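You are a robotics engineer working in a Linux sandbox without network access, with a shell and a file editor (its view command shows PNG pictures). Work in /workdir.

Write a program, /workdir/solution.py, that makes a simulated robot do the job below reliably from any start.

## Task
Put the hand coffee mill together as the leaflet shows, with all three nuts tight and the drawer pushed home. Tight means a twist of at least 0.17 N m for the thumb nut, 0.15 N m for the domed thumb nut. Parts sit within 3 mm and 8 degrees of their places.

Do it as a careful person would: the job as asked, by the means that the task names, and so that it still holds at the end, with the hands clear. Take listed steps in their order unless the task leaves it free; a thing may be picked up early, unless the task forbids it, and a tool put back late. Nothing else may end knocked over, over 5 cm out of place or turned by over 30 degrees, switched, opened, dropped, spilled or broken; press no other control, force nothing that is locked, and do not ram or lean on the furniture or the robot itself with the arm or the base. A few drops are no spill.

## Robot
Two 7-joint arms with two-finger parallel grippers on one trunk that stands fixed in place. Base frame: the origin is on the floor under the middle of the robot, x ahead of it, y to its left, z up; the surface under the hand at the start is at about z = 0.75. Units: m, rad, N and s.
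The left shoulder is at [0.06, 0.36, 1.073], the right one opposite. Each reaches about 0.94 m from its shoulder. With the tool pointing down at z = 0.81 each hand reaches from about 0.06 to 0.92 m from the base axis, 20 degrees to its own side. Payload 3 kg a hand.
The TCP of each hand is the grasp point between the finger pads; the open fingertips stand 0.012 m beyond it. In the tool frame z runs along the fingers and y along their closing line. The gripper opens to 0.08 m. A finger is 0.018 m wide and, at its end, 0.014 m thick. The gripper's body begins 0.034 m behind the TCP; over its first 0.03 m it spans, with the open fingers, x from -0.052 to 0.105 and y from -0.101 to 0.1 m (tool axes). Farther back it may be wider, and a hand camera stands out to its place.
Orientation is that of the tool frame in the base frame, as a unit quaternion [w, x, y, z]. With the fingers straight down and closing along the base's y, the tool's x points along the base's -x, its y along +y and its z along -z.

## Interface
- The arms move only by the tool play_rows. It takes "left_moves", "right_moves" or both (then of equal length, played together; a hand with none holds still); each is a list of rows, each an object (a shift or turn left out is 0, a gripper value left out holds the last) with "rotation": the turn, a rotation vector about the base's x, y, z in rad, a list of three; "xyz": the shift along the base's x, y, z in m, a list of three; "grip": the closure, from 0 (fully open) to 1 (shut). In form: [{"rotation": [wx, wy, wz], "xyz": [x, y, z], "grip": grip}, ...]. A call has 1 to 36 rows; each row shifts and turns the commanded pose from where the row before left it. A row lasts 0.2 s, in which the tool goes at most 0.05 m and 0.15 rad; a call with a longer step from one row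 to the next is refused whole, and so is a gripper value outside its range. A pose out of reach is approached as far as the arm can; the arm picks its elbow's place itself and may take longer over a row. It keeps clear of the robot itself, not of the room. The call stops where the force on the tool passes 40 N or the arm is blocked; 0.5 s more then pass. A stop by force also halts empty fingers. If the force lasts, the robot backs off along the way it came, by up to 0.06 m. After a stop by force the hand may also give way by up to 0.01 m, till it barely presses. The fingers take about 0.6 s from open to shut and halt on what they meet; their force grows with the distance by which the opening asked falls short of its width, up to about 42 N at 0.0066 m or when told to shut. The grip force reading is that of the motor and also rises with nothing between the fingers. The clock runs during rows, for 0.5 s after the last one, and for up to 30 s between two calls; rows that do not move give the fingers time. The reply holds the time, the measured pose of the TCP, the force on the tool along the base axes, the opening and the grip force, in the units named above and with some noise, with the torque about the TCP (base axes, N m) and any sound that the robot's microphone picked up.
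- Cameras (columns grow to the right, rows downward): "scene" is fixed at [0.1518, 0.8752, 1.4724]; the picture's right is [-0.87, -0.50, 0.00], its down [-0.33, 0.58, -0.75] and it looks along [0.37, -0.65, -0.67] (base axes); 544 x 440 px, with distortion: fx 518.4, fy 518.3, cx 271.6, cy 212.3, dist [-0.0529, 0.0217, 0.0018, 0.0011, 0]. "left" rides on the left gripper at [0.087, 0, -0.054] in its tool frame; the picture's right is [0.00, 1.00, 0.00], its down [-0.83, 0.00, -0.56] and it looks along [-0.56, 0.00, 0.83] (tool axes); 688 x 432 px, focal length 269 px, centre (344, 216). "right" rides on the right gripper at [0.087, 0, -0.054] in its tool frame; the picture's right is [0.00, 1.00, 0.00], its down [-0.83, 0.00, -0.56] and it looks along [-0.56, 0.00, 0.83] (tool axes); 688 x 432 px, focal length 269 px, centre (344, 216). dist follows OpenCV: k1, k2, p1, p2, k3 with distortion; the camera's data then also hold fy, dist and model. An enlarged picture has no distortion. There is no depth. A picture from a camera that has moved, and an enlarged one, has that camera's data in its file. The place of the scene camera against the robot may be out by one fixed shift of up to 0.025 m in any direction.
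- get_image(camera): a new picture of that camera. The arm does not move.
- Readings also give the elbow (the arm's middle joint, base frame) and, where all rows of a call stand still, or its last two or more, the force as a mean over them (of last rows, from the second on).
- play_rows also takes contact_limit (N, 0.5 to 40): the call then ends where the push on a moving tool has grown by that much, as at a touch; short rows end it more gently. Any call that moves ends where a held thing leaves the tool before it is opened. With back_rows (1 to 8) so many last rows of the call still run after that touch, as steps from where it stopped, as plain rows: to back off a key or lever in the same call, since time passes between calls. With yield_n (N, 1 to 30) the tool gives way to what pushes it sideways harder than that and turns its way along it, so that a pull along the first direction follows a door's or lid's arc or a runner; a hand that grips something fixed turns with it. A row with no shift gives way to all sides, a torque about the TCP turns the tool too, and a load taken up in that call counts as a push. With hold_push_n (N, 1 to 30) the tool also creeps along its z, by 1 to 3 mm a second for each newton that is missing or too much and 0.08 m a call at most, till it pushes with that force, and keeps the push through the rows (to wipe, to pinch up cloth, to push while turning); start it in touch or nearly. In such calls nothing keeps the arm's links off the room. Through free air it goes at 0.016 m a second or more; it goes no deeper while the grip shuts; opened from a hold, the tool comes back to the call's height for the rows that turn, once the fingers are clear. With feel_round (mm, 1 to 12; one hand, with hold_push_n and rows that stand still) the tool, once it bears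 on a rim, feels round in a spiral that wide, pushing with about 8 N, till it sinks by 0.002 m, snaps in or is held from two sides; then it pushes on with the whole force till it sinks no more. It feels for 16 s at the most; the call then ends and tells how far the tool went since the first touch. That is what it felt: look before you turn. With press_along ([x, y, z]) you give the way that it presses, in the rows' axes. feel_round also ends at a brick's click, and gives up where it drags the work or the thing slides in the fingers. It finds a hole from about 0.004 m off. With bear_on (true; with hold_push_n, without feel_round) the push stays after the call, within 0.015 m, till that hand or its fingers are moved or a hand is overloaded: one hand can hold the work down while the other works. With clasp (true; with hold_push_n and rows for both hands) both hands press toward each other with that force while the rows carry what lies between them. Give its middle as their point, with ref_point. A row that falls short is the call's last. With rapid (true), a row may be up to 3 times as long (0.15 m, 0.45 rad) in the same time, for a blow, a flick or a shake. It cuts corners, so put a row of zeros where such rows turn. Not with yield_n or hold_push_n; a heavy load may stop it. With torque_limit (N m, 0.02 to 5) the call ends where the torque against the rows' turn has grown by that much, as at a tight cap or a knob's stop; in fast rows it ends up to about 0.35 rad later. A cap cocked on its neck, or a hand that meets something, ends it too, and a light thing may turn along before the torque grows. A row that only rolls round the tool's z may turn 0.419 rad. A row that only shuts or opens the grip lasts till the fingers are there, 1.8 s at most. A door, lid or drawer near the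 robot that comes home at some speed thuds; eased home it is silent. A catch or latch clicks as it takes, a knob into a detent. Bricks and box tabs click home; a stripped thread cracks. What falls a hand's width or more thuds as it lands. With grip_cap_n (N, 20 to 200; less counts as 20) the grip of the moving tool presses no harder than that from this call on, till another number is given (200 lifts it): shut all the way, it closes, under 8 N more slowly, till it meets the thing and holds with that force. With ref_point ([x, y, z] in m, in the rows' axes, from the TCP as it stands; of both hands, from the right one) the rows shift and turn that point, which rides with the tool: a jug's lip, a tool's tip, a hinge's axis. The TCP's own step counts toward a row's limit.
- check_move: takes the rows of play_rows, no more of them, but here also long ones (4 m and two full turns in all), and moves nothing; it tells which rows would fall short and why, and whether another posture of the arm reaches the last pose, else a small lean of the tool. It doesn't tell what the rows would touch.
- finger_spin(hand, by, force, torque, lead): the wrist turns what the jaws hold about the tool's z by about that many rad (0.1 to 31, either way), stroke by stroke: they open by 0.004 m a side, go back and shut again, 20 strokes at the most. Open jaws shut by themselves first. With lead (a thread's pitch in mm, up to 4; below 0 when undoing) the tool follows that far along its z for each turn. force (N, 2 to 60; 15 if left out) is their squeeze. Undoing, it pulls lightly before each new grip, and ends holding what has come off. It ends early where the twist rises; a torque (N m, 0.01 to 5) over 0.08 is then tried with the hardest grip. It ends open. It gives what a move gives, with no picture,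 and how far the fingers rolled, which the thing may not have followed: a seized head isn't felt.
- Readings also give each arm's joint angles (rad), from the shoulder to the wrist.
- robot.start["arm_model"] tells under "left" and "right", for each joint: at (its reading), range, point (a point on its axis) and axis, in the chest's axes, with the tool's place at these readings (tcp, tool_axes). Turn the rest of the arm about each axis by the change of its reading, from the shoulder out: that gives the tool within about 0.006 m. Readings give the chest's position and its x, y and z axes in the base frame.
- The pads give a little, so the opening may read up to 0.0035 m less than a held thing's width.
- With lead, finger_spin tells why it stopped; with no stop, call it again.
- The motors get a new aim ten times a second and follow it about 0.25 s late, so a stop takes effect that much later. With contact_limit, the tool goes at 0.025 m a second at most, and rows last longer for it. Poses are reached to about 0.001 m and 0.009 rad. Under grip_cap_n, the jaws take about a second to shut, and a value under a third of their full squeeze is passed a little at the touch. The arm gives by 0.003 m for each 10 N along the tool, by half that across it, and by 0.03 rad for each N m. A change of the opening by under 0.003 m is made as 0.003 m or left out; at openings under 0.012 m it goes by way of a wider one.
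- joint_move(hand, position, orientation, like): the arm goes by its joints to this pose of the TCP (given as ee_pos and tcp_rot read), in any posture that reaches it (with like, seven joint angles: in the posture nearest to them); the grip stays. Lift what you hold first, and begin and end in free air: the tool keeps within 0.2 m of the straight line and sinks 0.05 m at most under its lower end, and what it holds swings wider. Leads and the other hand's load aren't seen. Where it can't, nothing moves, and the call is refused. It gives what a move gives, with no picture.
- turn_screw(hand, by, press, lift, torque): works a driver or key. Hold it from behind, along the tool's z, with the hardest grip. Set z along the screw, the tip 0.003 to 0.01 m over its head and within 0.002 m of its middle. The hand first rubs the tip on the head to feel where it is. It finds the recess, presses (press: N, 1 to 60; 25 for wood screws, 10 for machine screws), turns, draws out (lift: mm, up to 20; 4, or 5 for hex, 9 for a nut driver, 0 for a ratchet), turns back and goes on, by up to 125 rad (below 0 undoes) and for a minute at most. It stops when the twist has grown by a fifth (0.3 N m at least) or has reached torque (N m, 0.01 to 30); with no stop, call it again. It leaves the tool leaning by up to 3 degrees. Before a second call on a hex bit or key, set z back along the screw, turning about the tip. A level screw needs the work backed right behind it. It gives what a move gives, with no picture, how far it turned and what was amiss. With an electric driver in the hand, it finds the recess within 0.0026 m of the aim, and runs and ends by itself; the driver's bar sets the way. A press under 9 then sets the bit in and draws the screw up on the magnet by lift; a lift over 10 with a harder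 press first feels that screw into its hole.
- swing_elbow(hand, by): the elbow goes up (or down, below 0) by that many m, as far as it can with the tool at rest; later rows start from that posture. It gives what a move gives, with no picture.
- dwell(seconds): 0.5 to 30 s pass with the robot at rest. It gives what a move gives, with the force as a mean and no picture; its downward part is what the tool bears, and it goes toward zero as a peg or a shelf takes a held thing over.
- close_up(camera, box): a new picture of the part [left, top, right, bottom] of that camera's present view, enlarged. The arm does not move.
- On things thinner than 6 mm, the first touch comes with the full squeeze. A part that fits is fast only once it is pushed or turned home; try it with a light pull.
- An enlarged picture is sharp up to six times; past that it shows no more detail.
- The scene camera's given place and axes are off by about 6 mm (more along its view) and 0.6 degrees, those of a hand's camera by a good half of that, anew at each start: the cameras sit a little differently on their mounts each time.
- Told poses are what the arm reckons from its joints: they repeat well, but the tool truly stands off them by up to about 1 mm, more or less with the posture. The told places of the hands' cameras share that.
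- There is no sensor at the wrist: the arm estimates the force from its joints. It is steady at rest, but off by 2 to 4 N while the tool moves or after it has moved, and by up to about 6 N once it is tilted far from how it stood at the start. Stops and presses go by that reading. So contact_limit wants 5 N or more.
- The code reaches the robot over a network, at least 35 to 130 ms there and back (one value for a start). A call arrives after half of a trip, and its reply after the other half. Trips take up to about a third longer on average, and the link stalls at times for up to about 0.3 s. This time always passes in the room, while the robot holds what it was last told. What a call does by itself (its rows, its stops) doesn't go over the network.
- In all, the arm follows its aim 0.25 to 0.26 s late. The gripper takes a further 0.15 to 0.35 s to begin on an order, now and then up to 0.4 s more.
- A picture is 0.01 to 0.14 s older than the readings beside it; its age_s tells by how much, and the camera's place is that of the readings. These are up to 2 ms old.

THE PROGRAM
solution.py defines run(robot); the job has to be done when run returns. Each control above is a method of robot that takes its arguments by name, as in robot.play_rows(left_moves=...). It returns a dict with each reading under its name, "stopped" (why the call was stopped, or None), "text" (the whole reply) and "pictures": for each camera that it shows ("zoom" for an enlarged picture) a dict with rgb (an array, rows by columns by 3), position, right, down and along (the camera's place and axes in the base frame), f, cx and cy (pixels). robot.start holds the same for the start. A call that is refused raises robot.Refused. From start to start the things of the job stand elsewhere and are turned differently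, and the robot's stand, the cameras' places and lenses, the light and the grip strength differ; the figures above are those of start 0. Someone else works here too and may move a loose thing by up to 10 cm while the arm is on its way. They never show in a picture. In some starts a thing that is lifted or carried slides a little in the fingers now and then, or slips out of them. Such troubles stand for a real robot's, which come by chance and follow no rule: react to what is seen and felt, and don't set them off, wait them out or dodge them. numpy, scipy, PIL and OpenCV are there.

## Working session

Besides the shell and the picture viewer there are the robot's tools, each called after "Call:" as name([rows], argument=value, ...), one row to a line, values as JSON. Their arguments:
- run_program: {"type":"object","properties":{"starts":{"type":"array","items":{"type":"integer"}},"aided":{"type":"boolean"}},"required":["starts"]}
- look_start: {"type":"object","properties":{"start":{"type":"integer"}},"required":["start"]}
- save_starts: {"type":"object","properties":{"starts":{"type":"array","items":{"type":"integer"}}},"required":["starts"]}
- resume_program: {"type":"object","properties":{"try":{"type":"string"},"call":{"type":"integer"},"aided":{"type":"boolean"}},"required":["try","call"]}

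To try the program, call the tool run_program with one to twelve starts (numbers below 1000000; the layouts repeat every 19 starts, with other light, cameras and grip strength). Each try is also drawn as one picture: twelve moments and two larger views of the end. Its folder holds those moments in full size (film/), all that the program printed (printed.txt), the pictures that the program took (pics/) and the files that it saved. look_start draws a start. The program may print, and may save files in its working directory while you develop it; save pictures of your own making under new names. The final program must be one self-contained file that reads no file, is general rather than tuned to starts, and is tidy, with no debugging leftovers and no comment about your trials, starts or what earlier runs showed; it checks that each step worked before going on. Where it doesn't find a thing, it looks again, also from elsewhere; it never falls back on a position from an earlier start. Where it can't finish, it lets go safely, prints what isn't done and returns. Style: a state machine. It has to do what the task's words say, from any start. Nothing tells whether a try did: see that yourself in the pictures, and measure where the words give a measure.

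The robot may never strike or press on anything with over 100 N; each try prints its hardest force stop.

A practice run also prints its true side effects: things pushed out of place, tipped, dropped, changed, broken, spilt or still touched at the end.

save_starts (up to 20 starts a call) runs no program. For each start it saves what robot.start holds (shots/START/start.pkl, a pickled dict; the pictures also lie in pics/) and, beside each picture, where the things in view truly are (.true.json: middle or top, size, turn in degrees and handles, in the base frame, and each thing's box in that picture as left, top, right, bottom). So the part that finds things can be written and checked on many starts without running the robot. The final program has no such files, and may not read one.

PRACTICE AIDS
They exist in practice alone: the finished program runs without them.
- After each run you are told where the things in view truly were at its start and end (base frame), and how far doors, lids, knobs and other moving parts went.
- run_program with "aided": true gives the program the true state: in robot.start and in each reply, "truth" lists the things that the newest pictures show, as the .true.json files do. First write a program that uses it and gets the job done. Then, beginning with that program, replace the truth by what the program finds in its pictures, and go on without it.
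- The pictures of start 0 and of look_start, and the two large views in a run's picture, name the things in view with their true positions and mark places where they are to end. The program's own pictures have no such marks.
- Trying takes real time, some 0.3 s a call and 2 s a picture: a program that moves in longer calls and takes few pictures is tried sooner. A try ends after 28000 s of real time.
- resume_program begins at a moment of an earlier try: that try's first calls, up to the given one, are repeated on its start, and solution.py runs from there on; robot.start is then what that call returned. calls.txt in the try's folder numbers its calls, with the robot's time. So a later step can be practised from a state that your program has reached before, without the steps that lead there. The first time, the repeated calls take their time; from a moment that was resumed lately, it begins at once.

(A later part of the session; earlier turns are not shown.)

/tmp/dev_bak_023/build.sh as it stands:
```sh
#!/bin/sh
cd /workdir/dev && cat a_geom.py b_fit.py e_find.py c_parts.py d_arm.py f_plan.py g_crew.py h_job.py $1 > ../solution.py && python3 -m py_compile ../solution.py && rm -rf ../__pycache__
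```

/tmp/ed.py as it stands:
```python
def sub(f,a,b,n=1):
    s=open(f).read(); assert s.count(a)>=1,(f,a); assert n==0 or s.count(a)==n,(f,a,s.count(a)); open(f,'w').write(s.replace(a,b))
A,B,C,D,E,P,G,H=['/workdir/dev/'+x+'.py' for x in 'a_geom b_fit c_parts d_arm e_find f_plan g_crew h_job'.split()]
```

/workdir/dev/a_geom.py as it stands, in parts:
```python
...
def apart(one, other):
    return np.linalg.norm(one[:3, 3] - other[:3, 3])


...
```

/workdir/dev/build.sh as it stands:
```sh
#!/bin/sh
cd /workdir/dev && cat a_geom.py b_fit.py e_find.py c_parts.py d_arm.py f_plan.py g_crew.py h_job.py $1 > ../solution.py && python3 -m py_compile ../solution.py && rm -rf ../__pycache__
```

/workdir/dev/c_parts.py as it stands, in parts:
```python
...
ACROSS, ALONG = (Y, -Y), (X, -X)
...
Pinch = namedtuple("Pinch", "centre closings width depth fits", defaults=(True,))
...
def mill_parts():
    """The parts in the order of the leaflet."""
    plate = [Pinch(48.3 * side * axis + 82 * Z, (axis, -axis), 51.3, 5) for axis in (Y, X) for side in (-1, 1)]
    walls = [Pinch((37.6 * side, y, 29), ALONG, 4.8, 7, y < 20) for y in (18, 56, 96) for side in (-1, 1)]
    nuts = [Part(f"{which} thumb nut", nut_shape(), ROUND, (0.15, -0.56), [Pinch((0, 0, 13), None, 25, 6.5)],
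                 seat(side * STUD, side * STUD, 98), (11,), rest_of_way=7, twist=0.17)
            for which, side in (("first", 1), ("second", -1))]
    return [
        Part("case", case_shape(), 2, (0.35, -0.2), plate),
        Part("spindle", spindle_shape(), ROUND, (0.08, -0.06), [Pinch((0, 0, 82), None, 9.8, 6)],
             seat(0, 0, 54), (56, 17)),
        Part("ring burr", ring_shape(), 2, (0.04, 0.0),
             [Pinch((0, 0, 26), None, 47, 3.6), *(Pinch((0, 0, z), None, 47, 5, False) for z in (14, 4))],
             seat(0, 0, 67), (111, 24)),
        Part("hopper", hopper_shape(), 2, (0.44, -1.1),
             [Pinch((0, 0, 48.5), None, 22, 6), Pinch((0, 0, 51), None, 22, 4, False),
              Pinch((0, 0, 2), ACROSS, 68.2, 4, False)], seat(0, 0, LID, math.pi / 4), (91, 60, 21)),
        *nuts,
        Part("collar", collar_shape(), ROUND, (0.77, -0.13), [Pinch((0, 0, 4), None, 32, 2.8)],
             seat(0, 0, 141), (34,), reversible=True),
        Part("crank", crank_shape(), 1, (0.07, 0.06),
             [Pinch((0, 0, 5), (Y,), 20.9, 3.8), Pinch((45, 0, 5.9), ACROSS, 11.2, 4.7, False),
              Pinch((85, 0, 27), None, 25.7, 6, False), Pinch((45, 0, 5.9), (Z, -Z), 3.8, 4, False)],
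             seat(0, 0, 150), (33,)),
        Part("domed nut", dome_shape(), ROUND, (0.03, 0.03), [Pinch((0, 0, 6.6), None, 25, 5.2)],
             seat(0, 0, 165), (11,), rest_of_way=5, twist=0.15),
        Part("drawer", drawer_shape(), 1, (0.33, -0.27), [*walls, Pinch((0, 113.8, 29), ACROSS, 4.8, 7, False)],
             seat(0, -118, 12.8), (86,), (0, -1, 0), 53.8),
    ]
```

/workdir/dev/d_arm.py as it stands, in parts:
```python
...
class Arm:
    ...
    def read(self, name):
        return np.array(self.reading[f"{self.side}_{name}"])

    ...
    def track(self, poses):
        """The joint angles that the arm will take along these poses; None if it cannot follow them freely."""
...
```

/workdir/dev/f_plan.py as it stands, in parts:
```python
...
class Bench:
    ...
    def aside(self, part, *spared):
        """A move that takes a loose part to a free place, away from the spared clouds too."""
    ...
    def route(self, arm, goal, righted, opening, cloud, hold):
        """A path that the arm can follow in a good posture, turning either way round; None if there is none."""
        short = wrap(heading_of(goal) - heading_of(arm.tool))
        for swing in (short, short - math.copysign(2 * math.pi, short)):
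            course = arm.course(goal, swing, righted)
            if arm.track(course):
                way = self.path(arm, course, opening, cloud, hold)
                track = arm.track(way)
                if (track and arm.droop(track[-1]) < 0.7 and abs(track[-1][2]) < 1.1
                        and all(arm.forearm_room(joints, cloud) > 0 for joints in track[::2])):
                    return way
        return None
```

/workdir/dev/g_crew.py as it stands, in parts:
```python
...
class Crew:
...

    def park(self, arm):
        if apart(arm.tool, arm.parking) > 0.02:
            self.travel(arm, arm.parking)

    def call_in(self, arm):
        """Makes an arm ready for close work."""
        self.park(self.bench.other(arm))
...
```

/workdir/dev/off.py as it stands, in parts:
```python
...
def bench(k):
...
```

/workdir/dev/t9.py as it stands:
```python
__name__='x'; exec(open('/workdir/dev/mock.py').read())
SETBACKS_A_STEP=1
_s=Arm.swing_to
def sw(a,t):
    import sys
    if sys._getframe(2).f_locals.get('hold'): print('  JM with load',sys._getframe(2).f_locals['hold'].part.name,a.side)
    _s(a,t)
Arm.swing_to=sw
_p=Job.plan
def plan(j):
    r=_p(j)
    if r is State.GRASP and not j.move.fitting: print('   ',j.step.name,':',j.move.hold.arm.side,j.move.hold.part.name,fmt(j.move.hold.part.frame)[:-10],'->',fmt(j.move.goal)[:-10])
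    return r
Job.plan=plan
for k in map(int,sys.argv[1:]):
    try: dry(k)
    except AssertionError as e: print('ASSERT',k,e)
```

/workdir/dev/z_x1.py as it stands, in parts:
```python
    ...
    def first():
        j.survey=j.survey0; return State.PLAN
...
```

```bash
cd /workdir; cat dev/z_debug.py; cat dev/lg.sh; ls runs | tail -30
```

```text
# ---- development only
import pickle, time, traceback, sys
_LOG=open('log.txt','w',buffering=1); _N=[0]; _T=[0.0]; _C=[0]; _J=[None]; _TAG=['']; _CAP=[1900]
def log(*a): print('%6.1f c%d'%(_T[0],_C[0]),*a,file=_LOG)
def fmt(T): return '[%.1f %.1f %.1f] y%.1f t%.1f'%(*(T[:3,3]/MM),math.degrees(yaw_of(T)),math.degrees(tilt_of(T)))
def _draw(placed,tag):
    ims={}
    for view,shape,rel in placed:
        if id(view) not in ims: ims[id(view)]=(255*(view.rgb[:,:,::-1]/255.)**0.7).astype(np.uint8).copy()
        im=ims[id(view)]; t=Trace(view,shape,rel,0.6*MM)
        if len(t.points):
            m=t.likeness(np.zeros(len(t.points)),0.2*MM)[0].max(1)
            for (u,v),k in zip(t.pixels,m): cv2.circle(im,(int(u*16),int(v*16)),12,(0,255,0) if k>0.4 else (0,0,255),-1,cv2.LINE_AA,4)
    for k,im in enumerate(ims.values()): cv2.imwrite('d%03d_%s%d.jpg'%(_N[0],tag,k),im,[1,80])
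    _N[0]+=1
def _name(shape):
    j=_J[0]; return next((p.name.split()[0] for p in j.bench.parts if p.shape is shape),'square')
_locate=locate
def locate(shapes,views,guess,leeway,reach):
    f,m=_locate(shapes,views,guess,leeway,reach); who=sys._getframe(1).f_code.co_name
    if who=='fit': who=sys._getframe(2).f_code.co_name
    if who not in('spot','<listcomp>','<genexpr>','sight_square','best_of') and _J[0].bench.case.frame is not None:
        b=_J[0].bench; n=_name(shapes[0]); rel=inverse(b.case.frame)@f
        log('   fit d%03d'%_N[0],who,n,'met %.2f'%m,'d',((f[:3,3]-guess[:3,3])/MM).round(1),np.degrees(turn_between(guess,f)).round(1),fmt(f) if n=='case' or np.linalg.norm(rel[:2,3])>.2 else 'rel '+fmt(rel))
        _draw(laid(shapes,views,f),n)
    elif who=='sight_square': _J[0]._sq=(views,shapes); _J[0]._sqm=getattr(_J[0],'_sqm',[])[-3:]+[round(m,2)]
    return f,m
def _after(cls,name,fn):
    old=getattr(cls,name)
    def new(self,*a,**k):
        r=old(self,*a,**k); fn(self,r,*a,**k); return r
    setattr(cls,name,new)
def _sq(c,r,arm):
    f=c.bench.spindle.frame@pose(Z*SQUARE*MM); log('   square d%03d'%_N[0],[float(x) for x in _J[0]._sqm],r,fmt(inverse(c.bench.case.frame)@f)); _draw(laid(_J[0]._sq[1],_J[0]._sq[0],f),'square')
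_after(Crew,'sight_square',_sq)
def _spot(c,r,part,views,*a):
    white=c.bench.left.white
    log('   spot',part.name,' | '.join('%.2f %s'%(s,fmt(f)) for s,f in r[:(5 if part.tint is None else 3)]),'tint',[np.round(t,2).tolist() for t in [v.tint(part.shape,r[0][1],white) for v in views] if t is not None][:2] if r else '')
_after(Crew,'spot',_spot)
def _mo(c,r,part,views,guesses):
    guess=guesses[0]
    log('   make_out d%03d'%_N[0],part.name,'met %.2f'%r[1],fmt(guess),'->',fmt(r[0])); _draw(laid([part.shape],views,r[0]),'ex')
_after(Crew,'make_out',_mo)
def _cal(c,r,arm,views,*a):
    P=laid([c.bench.case.shape],views,c.bench.case.frame)
    log('   calib',arm.side,(arm.mount[:3,3]/MM).round(2),turn_between(np.eye(4),arm.mount).round(4),'met %.2f'%support(P),fmt(c.bench.case.frame))
_after(Crew,'calibrate',_cal)
def _ori(c,r,views):
    f=c.bench.case.frame; F=[f@pose(yaw=k*math.pi/2) for k in range(4)]
    log('   orient',fmt(f),'tops',[round(float(support(laid([c.bench.case.shape],views,g))),2) for g in F[:2]],'fronts',[round((matches(laid([c.opening],views,g))-.3).sum()) for g in F])
_after(Crew,'orient_case',_ori)
_after(Arm,'feel',lambda a,r,t,*x:log('   feel short %.1f'%(r/MM),'F',a.reading[a.side+'_ft_force'],'side',((a.tool[:3,3]-t[:3,3])/MM).round(1)))
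_after(Arm,'grip',lambda a,r,o:log('   grip %.1f'%(a.opening/MM),a.reading[a.side+'_finger_force']))
_travel=Crew.travel
def travel(c,arm,goal,*a):
    t0,q0=arm.tool,arm.joints
    try: _travel(c,arm,goal,*a)
    except Setback as e:
        log('   travel:',e,'from',fmt(t0),'h%.2f'%heading_of(t0),q0.round(2).tolist(),'to',fmt(goal),'h%.2f'%heading_of(goal),'now',fmt(arm.tool)); _save(_J[0],'plan'); raise
Crew.travel=travel
_after(Arm,'wriggle',lambda a,r,t,*x:log('   wriggle short %.1f'%(r/MM),'F',a.reading[a.side+'_ft_force'],'side',((a.tool[:3,3]-t[:3,3])/MM).round(1)))
_follow=Arm.follow
def follow(a,poses,*x,**k):
    tr=a.track(poses) if len(poses)>6 else None; _follow(a,poses,*x,**k)
    if tr and (np.abs(tr[-1]-a.joints).max()>.15): log('   track',tr[-1].round(2),'real',a.joints.round(2))
Arm.follow=follow
_call=Arm.call
def _tour(c,r,steps):
    if len(steps)>1: pickle.dump(([[dict(rgb=cv2.imencode('.png',v.rgb)[1],told=v.told,f=v.f,centre=v.centre) for v in g] for g in r],_J[0]._start.get('truth')),open('tour.pk','wb'))
_after(Crew,'tour',_tour)
TIME_ALLOWED=1700; SETBACKS_A_STEP=8
def call(self,name,**k):
    _C[0]+=1; t0=_T[0]
    if _T[0]>_CAP[0] or _C[0]>1800: raise KeyboardInterrupt('cap')
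    try: r=getattr(self.robot,name)(**k)
    except self.robot.Refused as e: log('   REFUSED',name,e); raise Refused(f'{name} was refused: {e}')
    _T[0]=r.get('t',_T[0])
    if r.get('stopped') or name in('joint_move','swing_elbow','finger_spin'): log('   call',name,'%.1fs'%(_T[0]-t0),r.get('stopped'),r.get('fingers rolled',''),'q',np.round(r.get(self.side+'_joint angles',[]),2).tolist())
    if f'{self.side}_ee_pos' in r: self.reading=r
    if 'left the tool' in (r.get('stopped') or ''): raise Dropped('the part slipped out of the fingers')
    return r
Arm.call=call
def _wrap(name):
    old=getattr(Job,name)
    def new(self):
        t0=time.process_time(); m=self.move
        log(name.upper(),self.step.name)
        _save(self,name)
        try: r=old(self)
        except Setback as e: log('  SETBACK',e); raise
        except Exception: log('  SETBACK ERROR',traceback.format_exc()); raise
        if name=='plan' and r is State.GRASP:
            m=self.move; t=m.hold.part.frame@m.hold.grip; g=m.goal@m.hold.grip
            log('  move',m.hold.arm.side,m.hold.part.name,'at',fmt(m.hold.part.frame),'h%.1f>%.1f lean %.2f>%.2f'%(heading_of(t),heading_of(g),math.atan2(t[2,0],-t[2,2]),math.atan2(g[2,0],-g[2,2])),'fit' if m.fitting else 'to '+fmt(m.goal),'cpu %.1f'%(time.process_time()-t0))
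        return r
    setattr(Job,name,new)
def _save(j,name):
    if name=='plan':
        b=j.bench
        pickle.dump(dict(fixed=b.fixed.astype(np.float32),parts=[(p.frame,p.known,p.mounted,p.done,p.spoilt) for p in b.parts],arms=[(a.mount,a.calibrated,{k:v for k,v in a.reading.items() if k not in('pictures','truth')}) for a in b.arms],start=None),open('st%03d.pk'%_C[0],'wb'))
for _s in State:
    if _s is not State.END: _wrap(_s.name.lower())
def run(robot):
    j=_J[0]=Job(robot); j._start=robot.start; pickle.dump(robot.start,open('start.pk','wb'))
    try: j.run()
    except BaseException: log(traceback.format_exc()); print(traceback.format_exc()[-600:])
    log('END cpu %.0f'%time.process_time())
#!/bin/sh
# lg.sh dir from to
sed -e 's/ q \[.*//' -e 's/stopped in row.*as much as was asked.*/touch/' -e 's/; the commanded pose.*//' -e 's/ (the readings.*//' -e 's/np.float64//g' -e 's/  */ /g' runs/$1/log.txt | awk -v a=$2 -v b=$3 '$1>=a && $1<=b' | grep -v "call play_rows.*touch" | cut -c1-${4:-150}
029_start68
029_start69
029_start70
029_start71
029_start72
029_start73
029_start74
029_start75
029_start76
029_start77
029_start78
030_start79
030_start80
031_start81
031_start82
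031_start83
031_start84
031_start85
031_start86
031_start87
031_start88
031_start89
031_start90
031_start91
031_start92
032_start89
033_start89
034_start63
035_start89
036_start89
```

```bash
cd /workdir; for d in runs/02[5-9]_* runs/03[01]_*; do [ -f $d/log.txt ] && echo $d $(awk '/GRASP crank/{f=1} /CHECK crank/{f=0} f' $d/log.txt | grep -E "feel short|wriggle short|SETBACK" | sed -e 's/F \[.*//' -e 's/^ *[0-9.]* c[0-9]* *//' | tr '\n' ';' | cut -c1-150) ; done | tail -45; sh dev/lg.sh 031_start88 0 2000 170 | awk '/GRASP crank/{f=1} /PLAN dom/{f=0} f' | head -40
```

```text
runs/026_start51 SETBACK the left arm fell short;
runs/027_start51 feel short 0.1 ;feel short 0.6 ;
runs/028_start55 feel short -0.1 ;feel short 0.3 ;
runs/028_start57 feel short 1.0 ;feel short 1.5 ;
runs/028_start58
runs/028_start59 feel short -0.1 ;feel short 1.3 ;
runs/028_start60 feel short -0.4 ;feel short 1.4 ;feel short 0.4 ;feel short 1.5 ;
runs/028_start61 feel short -0.0 ;feel short 0.6 ;feel short -0.9 ;feel short 0.8 ;
runs/028_start62 feel short -0.3 ;feel short 1.3 ;feel short 0.1 ;feel short 1.3 ;
runs/028_start63 feel short -0.6 ;feel short 1.8 ;
runs/029_start67
runs/029_start68
runs/029_start69
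runs/029_start70
runs/029_start71
runs/029_start72
runs/029_start73
runs/029_start74
runs/029_start75
runs/029_start76
runs/029_start77
runs/029_start78
runs/030_start79 feel short -0.3 ;feel short 0.5 ;
runs/030_start80 feel short -0.4 ;feel short 0.9 ;feel short -0.6 ;feel short 1.7 ;
runs/031_start81 feel short 0.0 ;feel short 0.7 ;feel short 0.7 ;feel short 0.8 ;
runs/031_start82 feel short -0.1 ;feel short 0.8 ;
runs/031_start83 feel short -0.1 ;feel short 0.6 ;
runs/031_start84 feel short -1.0 ;feel short 1.5 ;
runs/031_start85 feel short 0.8 ;feel short 1.4 ;
runs/031_start86 feel short -0.3 ;feel short 1.7 ;feel short -0.5 ;feel short 1.0 ;
runs/031_start87 feel short 0.0 ;feel short 1.2 ;
runs/031_start88
runs/031_start89 feel short -0.0 ;SETBACK the crank does not sit in the fingers as it should;feel short 2.0 ;feel short -1.0 ;feel short 1.6 ;SETBACK no hand can get a
runs/031_start90 feel short -0.3 ;feel short 0.4 ;feel short 0.5 ;feel short 1.2 ;
runs/031_start91 feel short 0.1 ;feel short 1.2 ;
runs/031_start92 feel short 0.8 ;feel short 0.9 ;feel short 0.6 ;feel short 1.2 ;
```

```bash
cd /workdir; python3 - <<'E'
exec(open('/tmp/ed.py').read())
sub(C,"[Pinch((0, 0, 5), (Y,), 20.9, 3.8), Pinch((45, 0, 5.9), ACROSS, 11.2, 4.7, False),","[Pinch((21, 0, 5.9), (Y,), 11.2, 4.7), Pinch((45, 0, 5.9), ACROSS, 11.2, 4.7, False),")
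E
sh dev/build.sh z_debug.py; export OMP_NUM_THREADS=1; (python3 dev/t9.py 0 1 2 3 4 5 6 7 8 > /tmp/a.txt 2>&1 &) ; python3 dev/t9.py 9 10 11 12 13 14 15 16 17 18 > /tmp/b.txt 2>&1; sleep 20; cat /tmp/a.txt /tmp/b.txt | cut -c1-200 | tail -60
```

```text
== 0: 806 s, 196 calls, 135 pics, 0 jm, 8 se, cpu 40 {'views left': 4, ('things', 'ring burr', 'SEAT', 'left'): 1, ('things', 'domed nut', 'TIGHTEN', 'left'): 0, 'views right': 4}
    case : left case [762.0 296.0 750.0] yaw -173.0 -> [732.0 296.0 750.0] yaw -158.0
The mill is put together.
== 1: 753 s, 163 calls, 111 pics, 0 jm, 5 se, cpu 26 {'views left': 4, ('things', 'ring burr', 'SEAT', 'left'): 1, ('things', 'domed nut', 'TIGHTEN', 'left'): 0}
    drawer : right drawer [812.4 -92.6 750.0] yaw -55.0 -> [463.4 -45.6 750.0] yaw -55.0
The mill is put together.
== 2: 845 s, 175 calls, 115 pics, 2 jm, 6 se, cpu 21 {'views left': 4, ('things', 'ring burr', 'SEAT', 'left'): 1, ('things', 'domed nut', 'TIGHTEN', 'left'): 0, 'views right': 4}
    case : left case [664.0 262.0 750.0] yaw -85.0 -> [634.0 232.0 750.0] yaw -55.0
The mill is put together.
== 3: 824 s, 176 calls, 130 pics, 1 jm, 5 se, cpu 50 {'views left': 4, ('things', 'ring burr', 'SEAT', 'left'): 1, ('things', 'domed nut', 'TIGHTEN', 'left'): 0, 'views right': 4}
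    case : left case [695.0 293.0 750.0] yaw 57.0 -> [665.0 263.0 750.0] yaw -3.0
The mill is put together.
== 4: 781 s, 173 calls, 127 pics, 0 jm, 5 se, cpu 37 {'views left': 4, ('things', 'ring burr', 'SEAT', 'left'): 1, ('things', 'domed nut', 'TIGHTEN', 'left'): 0, 'views right': 4}
    case : left case [617.0 328.0 750.0] yaw 152.0 -> [587.0 328.0 750.0] yaw -178.0
    crank : left crank [614.4 -48.4 750.0] yaw 22.0 -> [339.4 -56.4 750.0] yaw 22.0
The mill is put together.
== 5: 786 s, 173 calls, 118 pics, 1 jm, 2 se, cpu 31 {'views left': 4, ('things', 'ring burr', 'SEAT', 'left'): 1, ('things', 'domed nut', 'TIGHTEN', 'left'): 0}
    case : left case [637.0 263.0 750.0] yaw 174.0 -> [637.0 263.0 750.0] yaw -171.0
    drawer : left drawer [318.5 141.7 750.0] yaw -57.0 -> [404.3 122.5 750.0] yaw 33.0
The mill is put together.
== 6: 781 s, 175 calls, 118 pics, 0 jm, 5 se, cpu 32 {'views left': 4, ('things', 'ring burr', 'SEAT', 'left'): 1, ('things', 'domed nut', 'TIGHTEN', 'left'): 0}
    case : left second thumb nut [532.0 359.0 750.0] yaw 137.0 -> [380.0 100.0 750.0] yaw 137.0
    case : left case [664.0 305.0 750.0] yaw -91.0 -> [574.0 305.0 750.0] yaw -46.0
    crank : left crank [559.5 148.4 750.0] yaw 14.0 -> [337.5 169.4 750.0] yaw 14.0
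The mill is put together.
== 7: 879 s, 199 calls, 138 pics, 2 jm, 6 se, cpu 100 {'views left': 4, ('things', 'ring burr', 'SEAT', 'left'): 1, ('things', 'domed nut', 'TIGHTEN', 'left'): 0, 'views right': 4}
    case : left case [723.0 198.0 750.0] yaw 180.0 -> [693.0 228.0 750.0] yaw -150.0
The mill is put together.
== 9: 835 s, 162 calls, 111 pics, 0 jm, 3 se, cpu 34 {'views left': 4, ('things', 'ring burr', 'SEAT', 'left'): 1, ('things', 'domed nut', 'TIGHTEN', 'left'): 0}
    case : left case [477.0 320.0 750.0] yaw 66.0 -> [477.0 320.0 750.0] yaw 21.0
The mill is put together.
== 10: 796 s, 172 calls, 127 pics, 0 jm, 5 se, cpu 27 {'views left': 4, ('things', 'ring burr', 'SEAT', 'left'): 1, ('things', 'domed nut', 'TIGHTEN', 'left'): 0, 'views right': 4}
The mill is put together.
== 11: 798 s, 167 calls, 129 pics, 0 jm, 8 se, cpu 20 {'views left': 4, ('things', 'ring burr', 'SEAT', 'left'): 1, ('arm', 'domed nut', 'TIGHTEN', 'left'): 13, ('things', 'domed nut', 'TIGHTEN', 'lef
    case : left case [674.0 265.0 750.0] yaw -91.0 -> [674.0 295.0 750.0] yaw -16.0
    crank : left crank [605.6 148.6 750.0] yaw -174.0 -> [483.5 144.6 750.0] yaw -174.0
The mill is put together.
== 12: 800 s, 185 calls, 131 pics, 0 jm, 7 se, cpu 43 {'views left': 4, ('things', 'ring burr', 'SEAT', 'left'): 1, ('things', 'domed nut', 'TIGHTEN', 'left'): 0, 'views right': 4}
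    case : left case [662.0 209.0 750.0] yaw -88.0 -> [662.0 209.0 750.0] yaw -58.0
The mill is put together.
== 13: 879 s, 173 calls, 130 pics, 0 jm, 6 se, cpu 34 {'views left': 4, ('things', 'ring burr', 'SEAT', 'left'): 1, 'views right': 4, ('things', 'domed nut', 'TIGHTEN', 'left'): 0}
    case : left case [663.0 360.0 750.0] yaw -90.0 -> [663.0 360.0 750.0] yaw -30.0
The mill is put together.
== 14: 788 s, 169 calls, 123 pics, 0 jm, 5 se, cpu 41 {'views left': 4, ('things', 'domed nut', 'TIGHTEN', 'left'): 0, ('arm', 'drawer', 'GRASP', 'right'): -12}
    case : left case [500.0 75.0 750.0] yaw 10.0 -> [500.0 75.0 750.0] yaw -35.0
    drawer : left drawer [760.8 58.8 750.0] yaw -156.0 -> [655.5 224.7 750.0] yaw -96.0
The mill is put together.
== 15: 800 s, 191 calls, 134 pics, 2 jm, 8 se, cpu 30 {'views left': 4, ('things', 'ring burr', 'SEAT', 'left'): 1, ('things', 'crank', 'CARRY', 'left'): -6, ('things', 'domed nut', 'TIGHTEN', 'left')
    case : left case [653.0 303.0 750.0] yaw 76.0 -> [623.0 303.0 750.0] yaw 1.0
    crank : left crank [489.3 301.6 750.0] yaw 109.0 -> [391.6 397.0 750.0] yaw 79.0
The mill is put together.
== 16: 802 s, 184 calls, 131 pics, 1 jm, 5 se, cpu 38 {'views left': 4, ('things', 'ring burr', 'SEAT', 'left'): 1, ('things', 'domed nut', 'TIGHTEN', 'left'): 0, 'views right': 4}
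    case : left case [660.0 402.0 750.0] yaw -85.0 -> [600.0 372.0 750.0] yaw -55.0
The mill is put together.
== 17: 827 s, 174 calls, 130 pics, 1 jm, 3 se, cpu 34 {'views left': 4, ('things', 'ring burr', 'SEAT', 'left'): 1, ('things', 'domed nut', 'TIGHTEN', 'left'): 0, 'views right': 4}
    case : left case [696.0 193.0 750.0] yaw 180.0 -> [696.0 193.0 750.0] yaw -165.0
    crank : right crank [798.8 -5.7 750.0] yaw -61.0 -> [438.8 158.3 750.0] yaw -61.0
    drawer : left drawer [581.8 -48.9 750.0] yaw -48.0 -> [506.8 -49.9 750.0] yaw -48.0
The mill is put together.
== 18: 847 s, 193 calls, 126 pics, 0 jm, 7 se, cpu 44 {'views left': 4, ('things', 'ring burr', 'SEAT', 'left'): 1, 'views right': 4, ('things', 'domed nut', 'TIGHTEN', 'left'): 0}
```

```bash
cd /workdir; sleep 30; tail -4 /tmp/a.txt | cut -c1-400; grep -A3 -E "== (11|14|15|18)" /tmp/b.txt | cut -c1-420; cat dev/t9.py | head -90
```

```text
    spindle : left domed nut [528.0 368.0 750.0] yaw -127.0 -> [380.0 -60.0 750.0] yaw -127.0
    drawer : left drawer [537.3 6.7 750.0] yaw -49.0 -> [436.1 51.5 750.0] yaw -79.0
The mill is put together.
== 8: 835 s, 187 calls, 122 pics, 0 jm, 5 se, cpu 35 {'views left': 4, ('things', 'ring burr', 'SEAT', 'left'): 1, ('things', 'domed nut', 'TIGHTEN', 'left'): 0}
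== 11: 798 s, 167 calls, 129 pics, 0 jm, 8 se, cpu 20 {'views left': 4, ('things', 'ring burr', 'SEAT', 'left'): 1, ('arm', 'domed nut', 'TIGHTEN', 'left'): 13, ('things', 'domed nut', 'TIGHTEN', 'left'): 0, 'views right': 4}
    case : left case [674.0 265.0 750.0] yaw -91.0 -> [674.0 295.0 750.0] yaw -16.0
    crank : left crank [605.6 148.6 750.0] yaw -174.0 -> [483.5 144.6 750.0] yaw -174.0
The mill is put together.
--
== 14: 788 s, 169 calls, 123 pics, 0 jm, 5 se, cpu 41 {'views left': 4, ('things', 'domed nut', 'TIGHTEN', 'left'): 0, ('arm', 'drawer', 'GRASP', 'right'): -12}
    case : left case [500.0 75.0 750.0] yaw 10.0 -> [500.0 75.0 750.0] yaw -35.0
    drawer : left drawer [760.8 58.8 750.0] yaw -156.0 -> [655.5 224.7 750.0] yaw -96.0
The mill is put together.
== 15: 800 s, 191 calls, 134 pics, 2 jm, 8 se, cpu 30 {'views left': 4, ('things', 'ring burr', 'SEAT', 'left'): 1, ('things', 'crank', 'CARRY', 'left'): -6, ('things', 'domed nut', 'TIGHTEN', 'left'): 0, 'views right': 4}
    case : left case [653.0 303.0 750.0] yaw 76.0 -> [623.0 303.0 750.0] yaw 1.0
    crank : left crank [489.3 301.6 750.0] yaw 109.0 -> [391.6 397.0 750.0] yaw 79.0
The mill is put together.
--
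== 18: 847 s, 193 calls, 126 pics, 0 jm, 7 se, cpu 44 {'views left': 4, ('things', 'ring burr', 'SEAT', 'left'): 1, 'views right': 4, ('things', 'domed nut', 'TIGHTEN', 'left'): 0}
__name__='x'; exec(open('/workdir/dev/mock.py').read())
SETBACKS_A_STEP=1
_s=Arm.swing_to
def sw(a,t):
    import sys
    if sys._getframe(2).f_locals.get('hold'): print('  JM with load',sys._getframe(2).f_locals['hold'].part.name,a.side)
    _s(a,t)
Arm.swing_to=sw
_p=Job.plan
def plan(j):
    r=_p(j)
    if r is State.GRASP and not j.move.fitting: print('   ',j.step.name,':',j.move.hold.arm.side,j.move.hold.part.name,fmt(j.move.hold.part.frame)[:-10],'->',fmt(j.move.goal)[:-10])
    return r
Job.plan=plan
for k in map(int,sys.argv[1:]):
    try: dry(k)
    except AssertionError as e: print('ASSERT',k,e)
```

```bash
cd /workdir; cat dev/mock.py
```

```text
exec(open('/workdir/dev/off.py').read())
import traceback
class Mock:
    class Refused(Exception): pass
    def __init__(s,k):
        s.start=pickle.load(open(f'/workdir/shots/{k}/start.pkl','rb')); s.r={k:v for k,v in s.start.items() if k!='pictures'}; s.t=0; s.n=0; s.block=0; s.pics=0; s.jm=0; s.se=0
        s.A={n:Arm(s,n) for n in('left','right')}; s.q={n:a.joints for n,a in s.A.items()}; s.o={n:.08 for n in s.A}; s.watch=None
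    def reply(s,**k):
        s.n+=1
        for n,a in s.A.items():
            T=a.links(s.q[n])[0]; x,y,z,w=Rotation.from_matrix(T[:3,:3]).as_quat()
            s.r.update({n+'_ee_pos':T[:3,3],n+'_tcp_rot':[w,x,y,z],n+'_joint angles':s.q[n],n+'_opening':s.o[n]})
        return dict(s.r,stopped=None,**k)
    def play_rows(s,left_moves=None,right_moves=None,contact_limit=None,**kw):
        n='left' if left_moves else 'right'; rows=left_moves or right_moves; a=s.A[n]; T=a.links(s.q[n])[0]; assert 0<len(rows)<=36
        for r in rows:
            d,w=np.array(r.get('xyz',[0,0,0.])),np.array(r.get('rotation',[0,0,0.]))
            if np.linalg.norm(d)>.05 or np.linalg.norm(w)>(.419 if np.linalg.norm(np.cross(w,T[:3,2]))<.02 else .15): raise s.Refused('row too long %s %s'%(d,w))
            T=nudged(T,np.r_[d,w]); s.t+=.2
            for _ in range(4): s.q[n]=np.clip(a._approach(T,s.q[n])[0],*a.limits.T)
            if 'grip' in r:
                o=.08*(1-r['grip']); s.t+=.6
                if o>s.block: s.block=0
                s.o[n]=max(o,s.block)
            if s.watch: s.watch(n,a.links(s.q[n])[0],s.q[n])
        s.t+=.6; return s.reply()
    def joint_move(s,hand,position,orientation,like):
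        s.jm+=1; s.t+=2; q0=s.q[hand]; s.q[hand]=np.array(like)
        for u in np.linspace(0,1,12):
            q=q0+(s.q[hand]-q0)*u
            if s.watch: s.watch(hand,s.A[hand].links(q)[0],q)
        return s.reply()
    def swing_elbow(s,hand,by):
        a=s.A[hand]; T=a.links(s.q[hand])[0]; s.se+=1; s.t+=1.2
        for _ in range(60):
            q=s.q[hand]; t,pv,ax=a.links(q); J=np.vstack([np.cross(ax,t[:3,3]-pv).T,.3*ax.T]); n=np.linalg.svd(J)[2][-1]
            c=[a._approach(T,a._approach(T,q+d*n)[0])[0] for d in(-.06,0,.06)]; c=[x for x in c if a.slack(x)>0] or [q]; s.q[hand]=min(c,key=a.droop)
        return s.reply()
def dry(k,verbose=False):
    B=bench(k); m=Mock(k); j=Job(m); b=j.bench; c=j.crew; near={}
    b.fixed=B.fixed
    for p,q in zip(b.parts,B.parts):
        p.frame,p.known=q.frame,q.known
        if not p.known: p.frame,p.known=pose((.36,.1+.06*b.parts.index(p),TABLE)),True
    def look(arm,points=None): m.pics+=1; return 1
    Arm.look=look; c.screened=lambda v:v
    def cal(arm,views,*a): arm.calibrated=True; assert len(views)>1; near['views '+arm.side]=len(views)
    c.calibrate=cal; c.orient_case=lambda v:0
    def survey(): c.tour((0*X,-.07*X,.07*Y)); cal(b.left,c.circle_case(b.left))
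    c.survey=survey
    c.sight=lambda arm,*a,**k:bool(c.look(arm)); c.sight_case=c.sight_crank=lambda arm:c.look(arm); c.sight_square=lambda arm:bool(c.look(arm))
    g=j.grasp
    def grasp():
        og=Arm.grip
        def gr(a,o):
            if o==0: m.block=j.move.hold.width
            og(a,o)
        Arm.grip=gr
        try: return g()
        finally: Arm.grip=og
    j.grasp=grasp
    def rd(nut,h,sw):
        a=b.left; t=j.over_nut(nut,h)[0]; a.go(t); q=a.joints; a.play(a.stroke_rows(sw,.025,SCREW_OPENING)); assert np.abs(a.joints-q).max()<.05,'stroke hits a limit'; nut.frame=shifted(nut.frame,-Z*nut.rest_of_way*MM); m.t+=nut.rest_of_way*6.28/sw*4.7
    j.run_down=rd
    def watch(n,T,q):
        a=m.A[n]; o='right' if n=='left' else 'left'; O=m.A[o]; oc=O.cloud(O.links(m.q[o])[0],m.q[o],m.o[o])
        own=j.move.hold.part if j.move else None
        for tag,cl in(('things',b.cloud(own,j.step)),('arm',oc)):
            d=min(room(T,m.o[n],cl,1) if tag=='things' else gap_to_boxes(carry(inverse(T),cl),HULL),a.forearm_room(q,cl))
            if d<(.001 if tag=='things' else .015): key=(tag,j.step.name,S[0],n); (verbose and print('NEAR',key,round(d*1000),fmt(T),round(a.forearm_room(q,cl)*1000))); near[key]=min(near.get(key,99),round(d*1000))
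    m.watch=watch; S=['']
    for st in State:
        if st is not State.END:
            def w(f=getattr(j,st.name.lower()),nm=st.name):
                S[0]=nm
                if verbose: print('%5.0f'%m.t,nm,j.step.name,m.q['left'].round(1))
                try: return f()
                except Setback as e:
                    print('   in',nm,[x.name for x in traceback.extract_tb(e.__traceback__)][1:],fmt(b.left.tool),m.q['left'].round(1)); raise
            setattr(j,st.name.lower(),w)
    t0=time.time(); j.run(); print('== %d: %.0f s, %d calls, %d pics, %d jm, %d se, cpu %.0f'%(k,m.t,m.n,m.pics,m.jm,m.se,time.time()-t0),near,flush=True); return j,m
if __name__=='__main__':
    SETBACKS_A_STEP=2
    for k in map(int,sys.argv[1:]): dry(k,len(sys.argv)==2)
```

```bash
cd /workdir; export OMP_NUM_THREADS=1; (python3 dev/mock.py 14 2>&1 | grep -B3 -A1 "NEAR.*arm" | head -40 > /tmp/a.txt &); python3 dev/mock.py 15 2>&1 | grep -B3 -A1 "NEAR.*crank" | head -30; sleep 15; cat /tmp/a.txt
```

```text
  469 PLAN crank [ 0.8  0.  -0.2  2.3  0.   0.8 -1.6]
  469 GRASP crank [ 0.8  0.  -0.2  2.3  0.   0.8 -1.6]
  478 CARRY crank [ 0.2  0.8 -0.1  1.8  0.   0.3 -3. ]
NEAR ('things', 'crank', 'CARRY', 'left') -6 [666.0 196.1 785.0] yaw 54.7 tilt 162.81 -6
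  484 SEAT crank [ 0.6  0.3  0.   2.  -0.   1.2 -0. ]
NEAR ('things', 'domed nut', 'TIGHTEN', 'left') 0 [663.0 360.0 922.4] yaw 39.9 tilt 180.00 173
  721 PLAN domed nut [-0.4  0.3  0.4  2.  -0.1  0.9 -1.7]
  721 GRASP drawer [-0.4  0.3  0.4  2.  -0.1  0.9 -1.7]
NEAR ('arm', 'drawer', 'GRASP', 'right') 6 [554.4 230.3 1063.0] yaw -130.0 tilt 146.23 119
NEAR ('arm', 'drawer', 'GRASP', 'right') -8 [554.4 230.3 1101.9] yaw -130.0 tilt 147.26 105
NEAR ('arm', 'drawer', 'GRASP', 'right') -7 [554.4 230.3 1140.7] yaw -130.0 tilt 148.28 96
NEAR ('arm', 'drawer', 'GRASP', 'right') -11 [554.4 230.3 1179.6] yaw -130.0 tilt 149.30 93
NEAR ('arm', 'drawer', 'GRASP', 'right') -12 [554.4 230.3 1218.4] yaw -130.0 tilt 150.32 99
NEAR ('arm', 'drawer', 'GRASP', 'right') -3 [554.4 230.3 1257.3] yaw -130.0 tilt 151.35 112
NEAR ('arm', 'drawer', 'GRASP', 'right') -3 [554.4 230.3 1257.3] yaw -130.0 tilt 158.51 110
NEAR ('arm', 'drawer', 'GRASP', 'right') -4 [540.0 213.1 1245.3] yaw -129.9 tilt 165.67 115
NEAR ('arm', 'drawer', 'GRASP', 'right') 5 [525.9 196.2 1234.0] yaw -129.9 tilt 172.84 117
NEAR ('arm', 'drawer', 'GRASP', 'right') 6 [512.1 179.8 1223.8] yaw -129.9 tilt 180.00 116
  749 CARRY drawer [ 0.6  0.4  0.   2.4  0.9  0.3 -1.8]
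```

```bash
cd /workdir; python3 - <<'E'
exec(open('/tmp/ed.py').read())
sub(G,'''    def park(self, arm):
        if apart(arm.tool, arm.parking) > 0.02:
            self.travel''','''    def park(self, arm):
        """Takes an arm aside. Where both work at the mill, the left one is the upper and has to leave first."""
        if apart(arm.tool, arm.parking) > 0.02:
            if arm is self.bench.right:
                self.park(self.bench.left)
            self.travel''')
sub(P,"for joints in track[::2])):","for joints in track)):")
E
export OMP_NUM_THREADS=1; sh dev/build.sh z_debug.py; (python3 dev/t9.py 14 11 > /tmp/a.txt 2>&1 &) ; python3 dev/t9.py 15 4 | cut -c1-330; sleep 10; cut -c1-330 /tmp/a.txt
```

```text
    case : left case [500.0 75.0 750.0] yaw 10.0 -> [500.0 75.0 750.0] yaw -35.0
    drawer : left drawer [760.8 58.8 750.0] yaw -156.0 -> [655.5 224.7 750.0] yaw -96.0
The mill is put together.
== 15: 809 s, 194 calls, 134 pics, 4 jm, 5 se, cpu 35 {'views left': 4, ('things', 'ring burr', 'SEAT', 'left'): 1, ('things', 'domed nut', 'TIGHTEN', 'left'): 0, 'views right': 4}
    case : left case [695.0 293.0 750.0] yaw 57.0 -> [665.0 263.0 750.0] yaw -3.0
The mill is put together.
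== 4: 786 s, 174 calls, 127 pics, 0 jm, 5 se, cpu 36 {'views left': 4, ('things', 'ring burr', 'SEAT', 'left'): 1, ('things', 'domed nut', 'TIGHTEN', 'left'): 0, 'views right': 4}
    case : left case [663.0 360.0 750.0] yaw -90.0 -> [663.0 360.0 750.0] yaw -30.0
The mill is put together.
== 14: 792 s, 171 calls, 123 pics, 1 jm, 4 se, cpu 41 {'views left': 4, ('things', 'ring burr', 'SEAT', 'left'): 1, ('things', 'domed nut', 'TIGHTEN', 'left'): 0}
The mill is put together.
== 11: 800 s, 168 calls, 129 pics, 0 jm, 8 se, cpu 19 {'views left': 4, ('things', 'ring burr', 'SEAT', 'left'): 1, ('arm', 'domed nut', 'TIGHTEN', 'left'): 13, ('things', 'domed nut', 'TIGHTEN', 'left'): 0, 'views right': 4}
```

Call:
run_program(starts=[89,93])

```text
start 89: the program ran to its end; ended at 1485 s after 777 calls; force stops 0; side effects: none; picture: runs/037_start89/film.png
truly, at the start (base frame, m): mill case middle [0.662, 0.209, 0.802], turned -88.0 degrees; burr spindle middle [0.678, 0.533, 0.808], turned 12.0 degrees; ring burr middle [0.489, 0.223, 0.765], turned 159.0 degrees; hopper middle [0.594, 0.47, 0.777], turned 91.0 degrees; thrust collar middle [0.538, 0.296, 0.754], turned 52.0 degrees; crank middle [0.731, 0.03, 0.769], turned 79.0 degrees; grounds drawer middle [0.518, 0.02, 0.771], turned -78.0 degrees; thumb nut middle [0.544, 0.112, 0.759], turned 34.0 degrees; thumb nut middle [0.541, 0.349, 0.759], turned -90.0 degrees; domed thumb nut middle [0.822, -0.082, 0.76], turned 71.0 degrees; vanilla syrup middle [0.628, -0.165, 0.816], turned -84.0 degrees; mint syrup middle [0.558, -0.24, 0.816], turned -87.0 degrees; cherry syrup middle [0.718, -0.245, 0.816], turned -98.0 degrees
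truly, at the end (base frame, m): mill case middle [0.661, 0.213, 0.802], turned -89.0 degrees; burr spindle middle [0.661, 0.212, 0.862], turned 174.0 degrees; ring burr middle [0.661, 0.212, 0.832], turned 92.0 degrees; hopper middle [0.66, 0.212, 0.864], turned 136.0 degrees; thrust collar middle [0.66, 0.212, 0.895], turned -35.0 degrees; crank middle [0.661, 0.168, 0.918], turned -89.0 degrees; grounds drawer middle [0.641, 0.213, 0.783], turned -89.0 degrees; thumb nut middle [0.72, 0.156, 0.85], turned 6.0 degrees; thumb nut middle [0.602, 0.269, 0.85], turned -119.0 degrees; domed thumb nut middle [0.66, 0.211, 0.919], turned -139.0 degrees
domed nut: the domed nut is nowhere to be seen
domed nut: the domed nut is nowhere to be seen
domed nut: the domed nut is nowhere to be seen
domed nut: the domed nut is nowhere to be seen
The mill is put together.

start 93: the program ran to its end; ended at 1059 s after 617 calls; force stops 0; side effects: none; picture: runs/037_start93/film.png
truly, at the start (base frame, m): mill case middle [0.66, 0.402, 0.802], turned -85.0 degrees; burr spindle middle [0.681, 0.264, 0.808], turned -80.0 degrees; ring burr middle [0.409, 0.385, 0.765], turned -57.0 degrees; hopper middle [0.689, 0.669, 0.777], turned 157.0 degrees; thrust collar middle [0.542, 0.475, 0.754], turned 123.0 degrees; crank middle [0.723, 0.067, 0.769], turned -159.0 degrees; grounds drawer middle [0.554, 0.137, 0.771], turned -19.0 degrees; thumb nut middle [0.47, 0.31, 0.759], turned -105.0 degrees; thumb nut middle [0.318, 0.248, 0.759], turned -133.0 degrees; domed thumb nut middle [0.734, 0.141, 0.76], turned -67.0 degrees; vanilla syrup middle [0.578, -0.065, 0.816], turned -84.0 degrees; mint syrup middle [0.508, -0.14, 0.816], turned -87.0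 degrees; cherry syrup middle [0.668, -0.145, 0.816], turned -98.0 degrees
truly, at the end (base frame, m): mill case middle [0.625, 0.379, 0.802], turned -57.0 degrees; burr spindle middle [0.626, 0.379, 0.862], turned -154.0 degrees; ring burr middle [0.625, 0.379, 0.832], turned -57.0 degrees; hopper middle [0.626, 0.379, 0.864], turned 168.0 degrees; thrust collar middle [0.626, 0.378, 0.895], turned 69.0 degrees; crank middle [0.65, 0.341, 0.918], turned -58.0 degrees; grounds drawer middle [0.608, 0.369, 0.783], turned -57.0 degrees; thumb nut middle [0.705, 0.363, 0.85], turned -135.0 degrees; thumb nut middle [0.545, 0.396, 0.85], turned -27.0 degrees; domed thumb nut middle [0.627, 0.378, 0.919], turned 70.0 degrees; dip pump middle [0.683, -0.505, 0.832], turned -90.0 degrees
The mill is put together.
```

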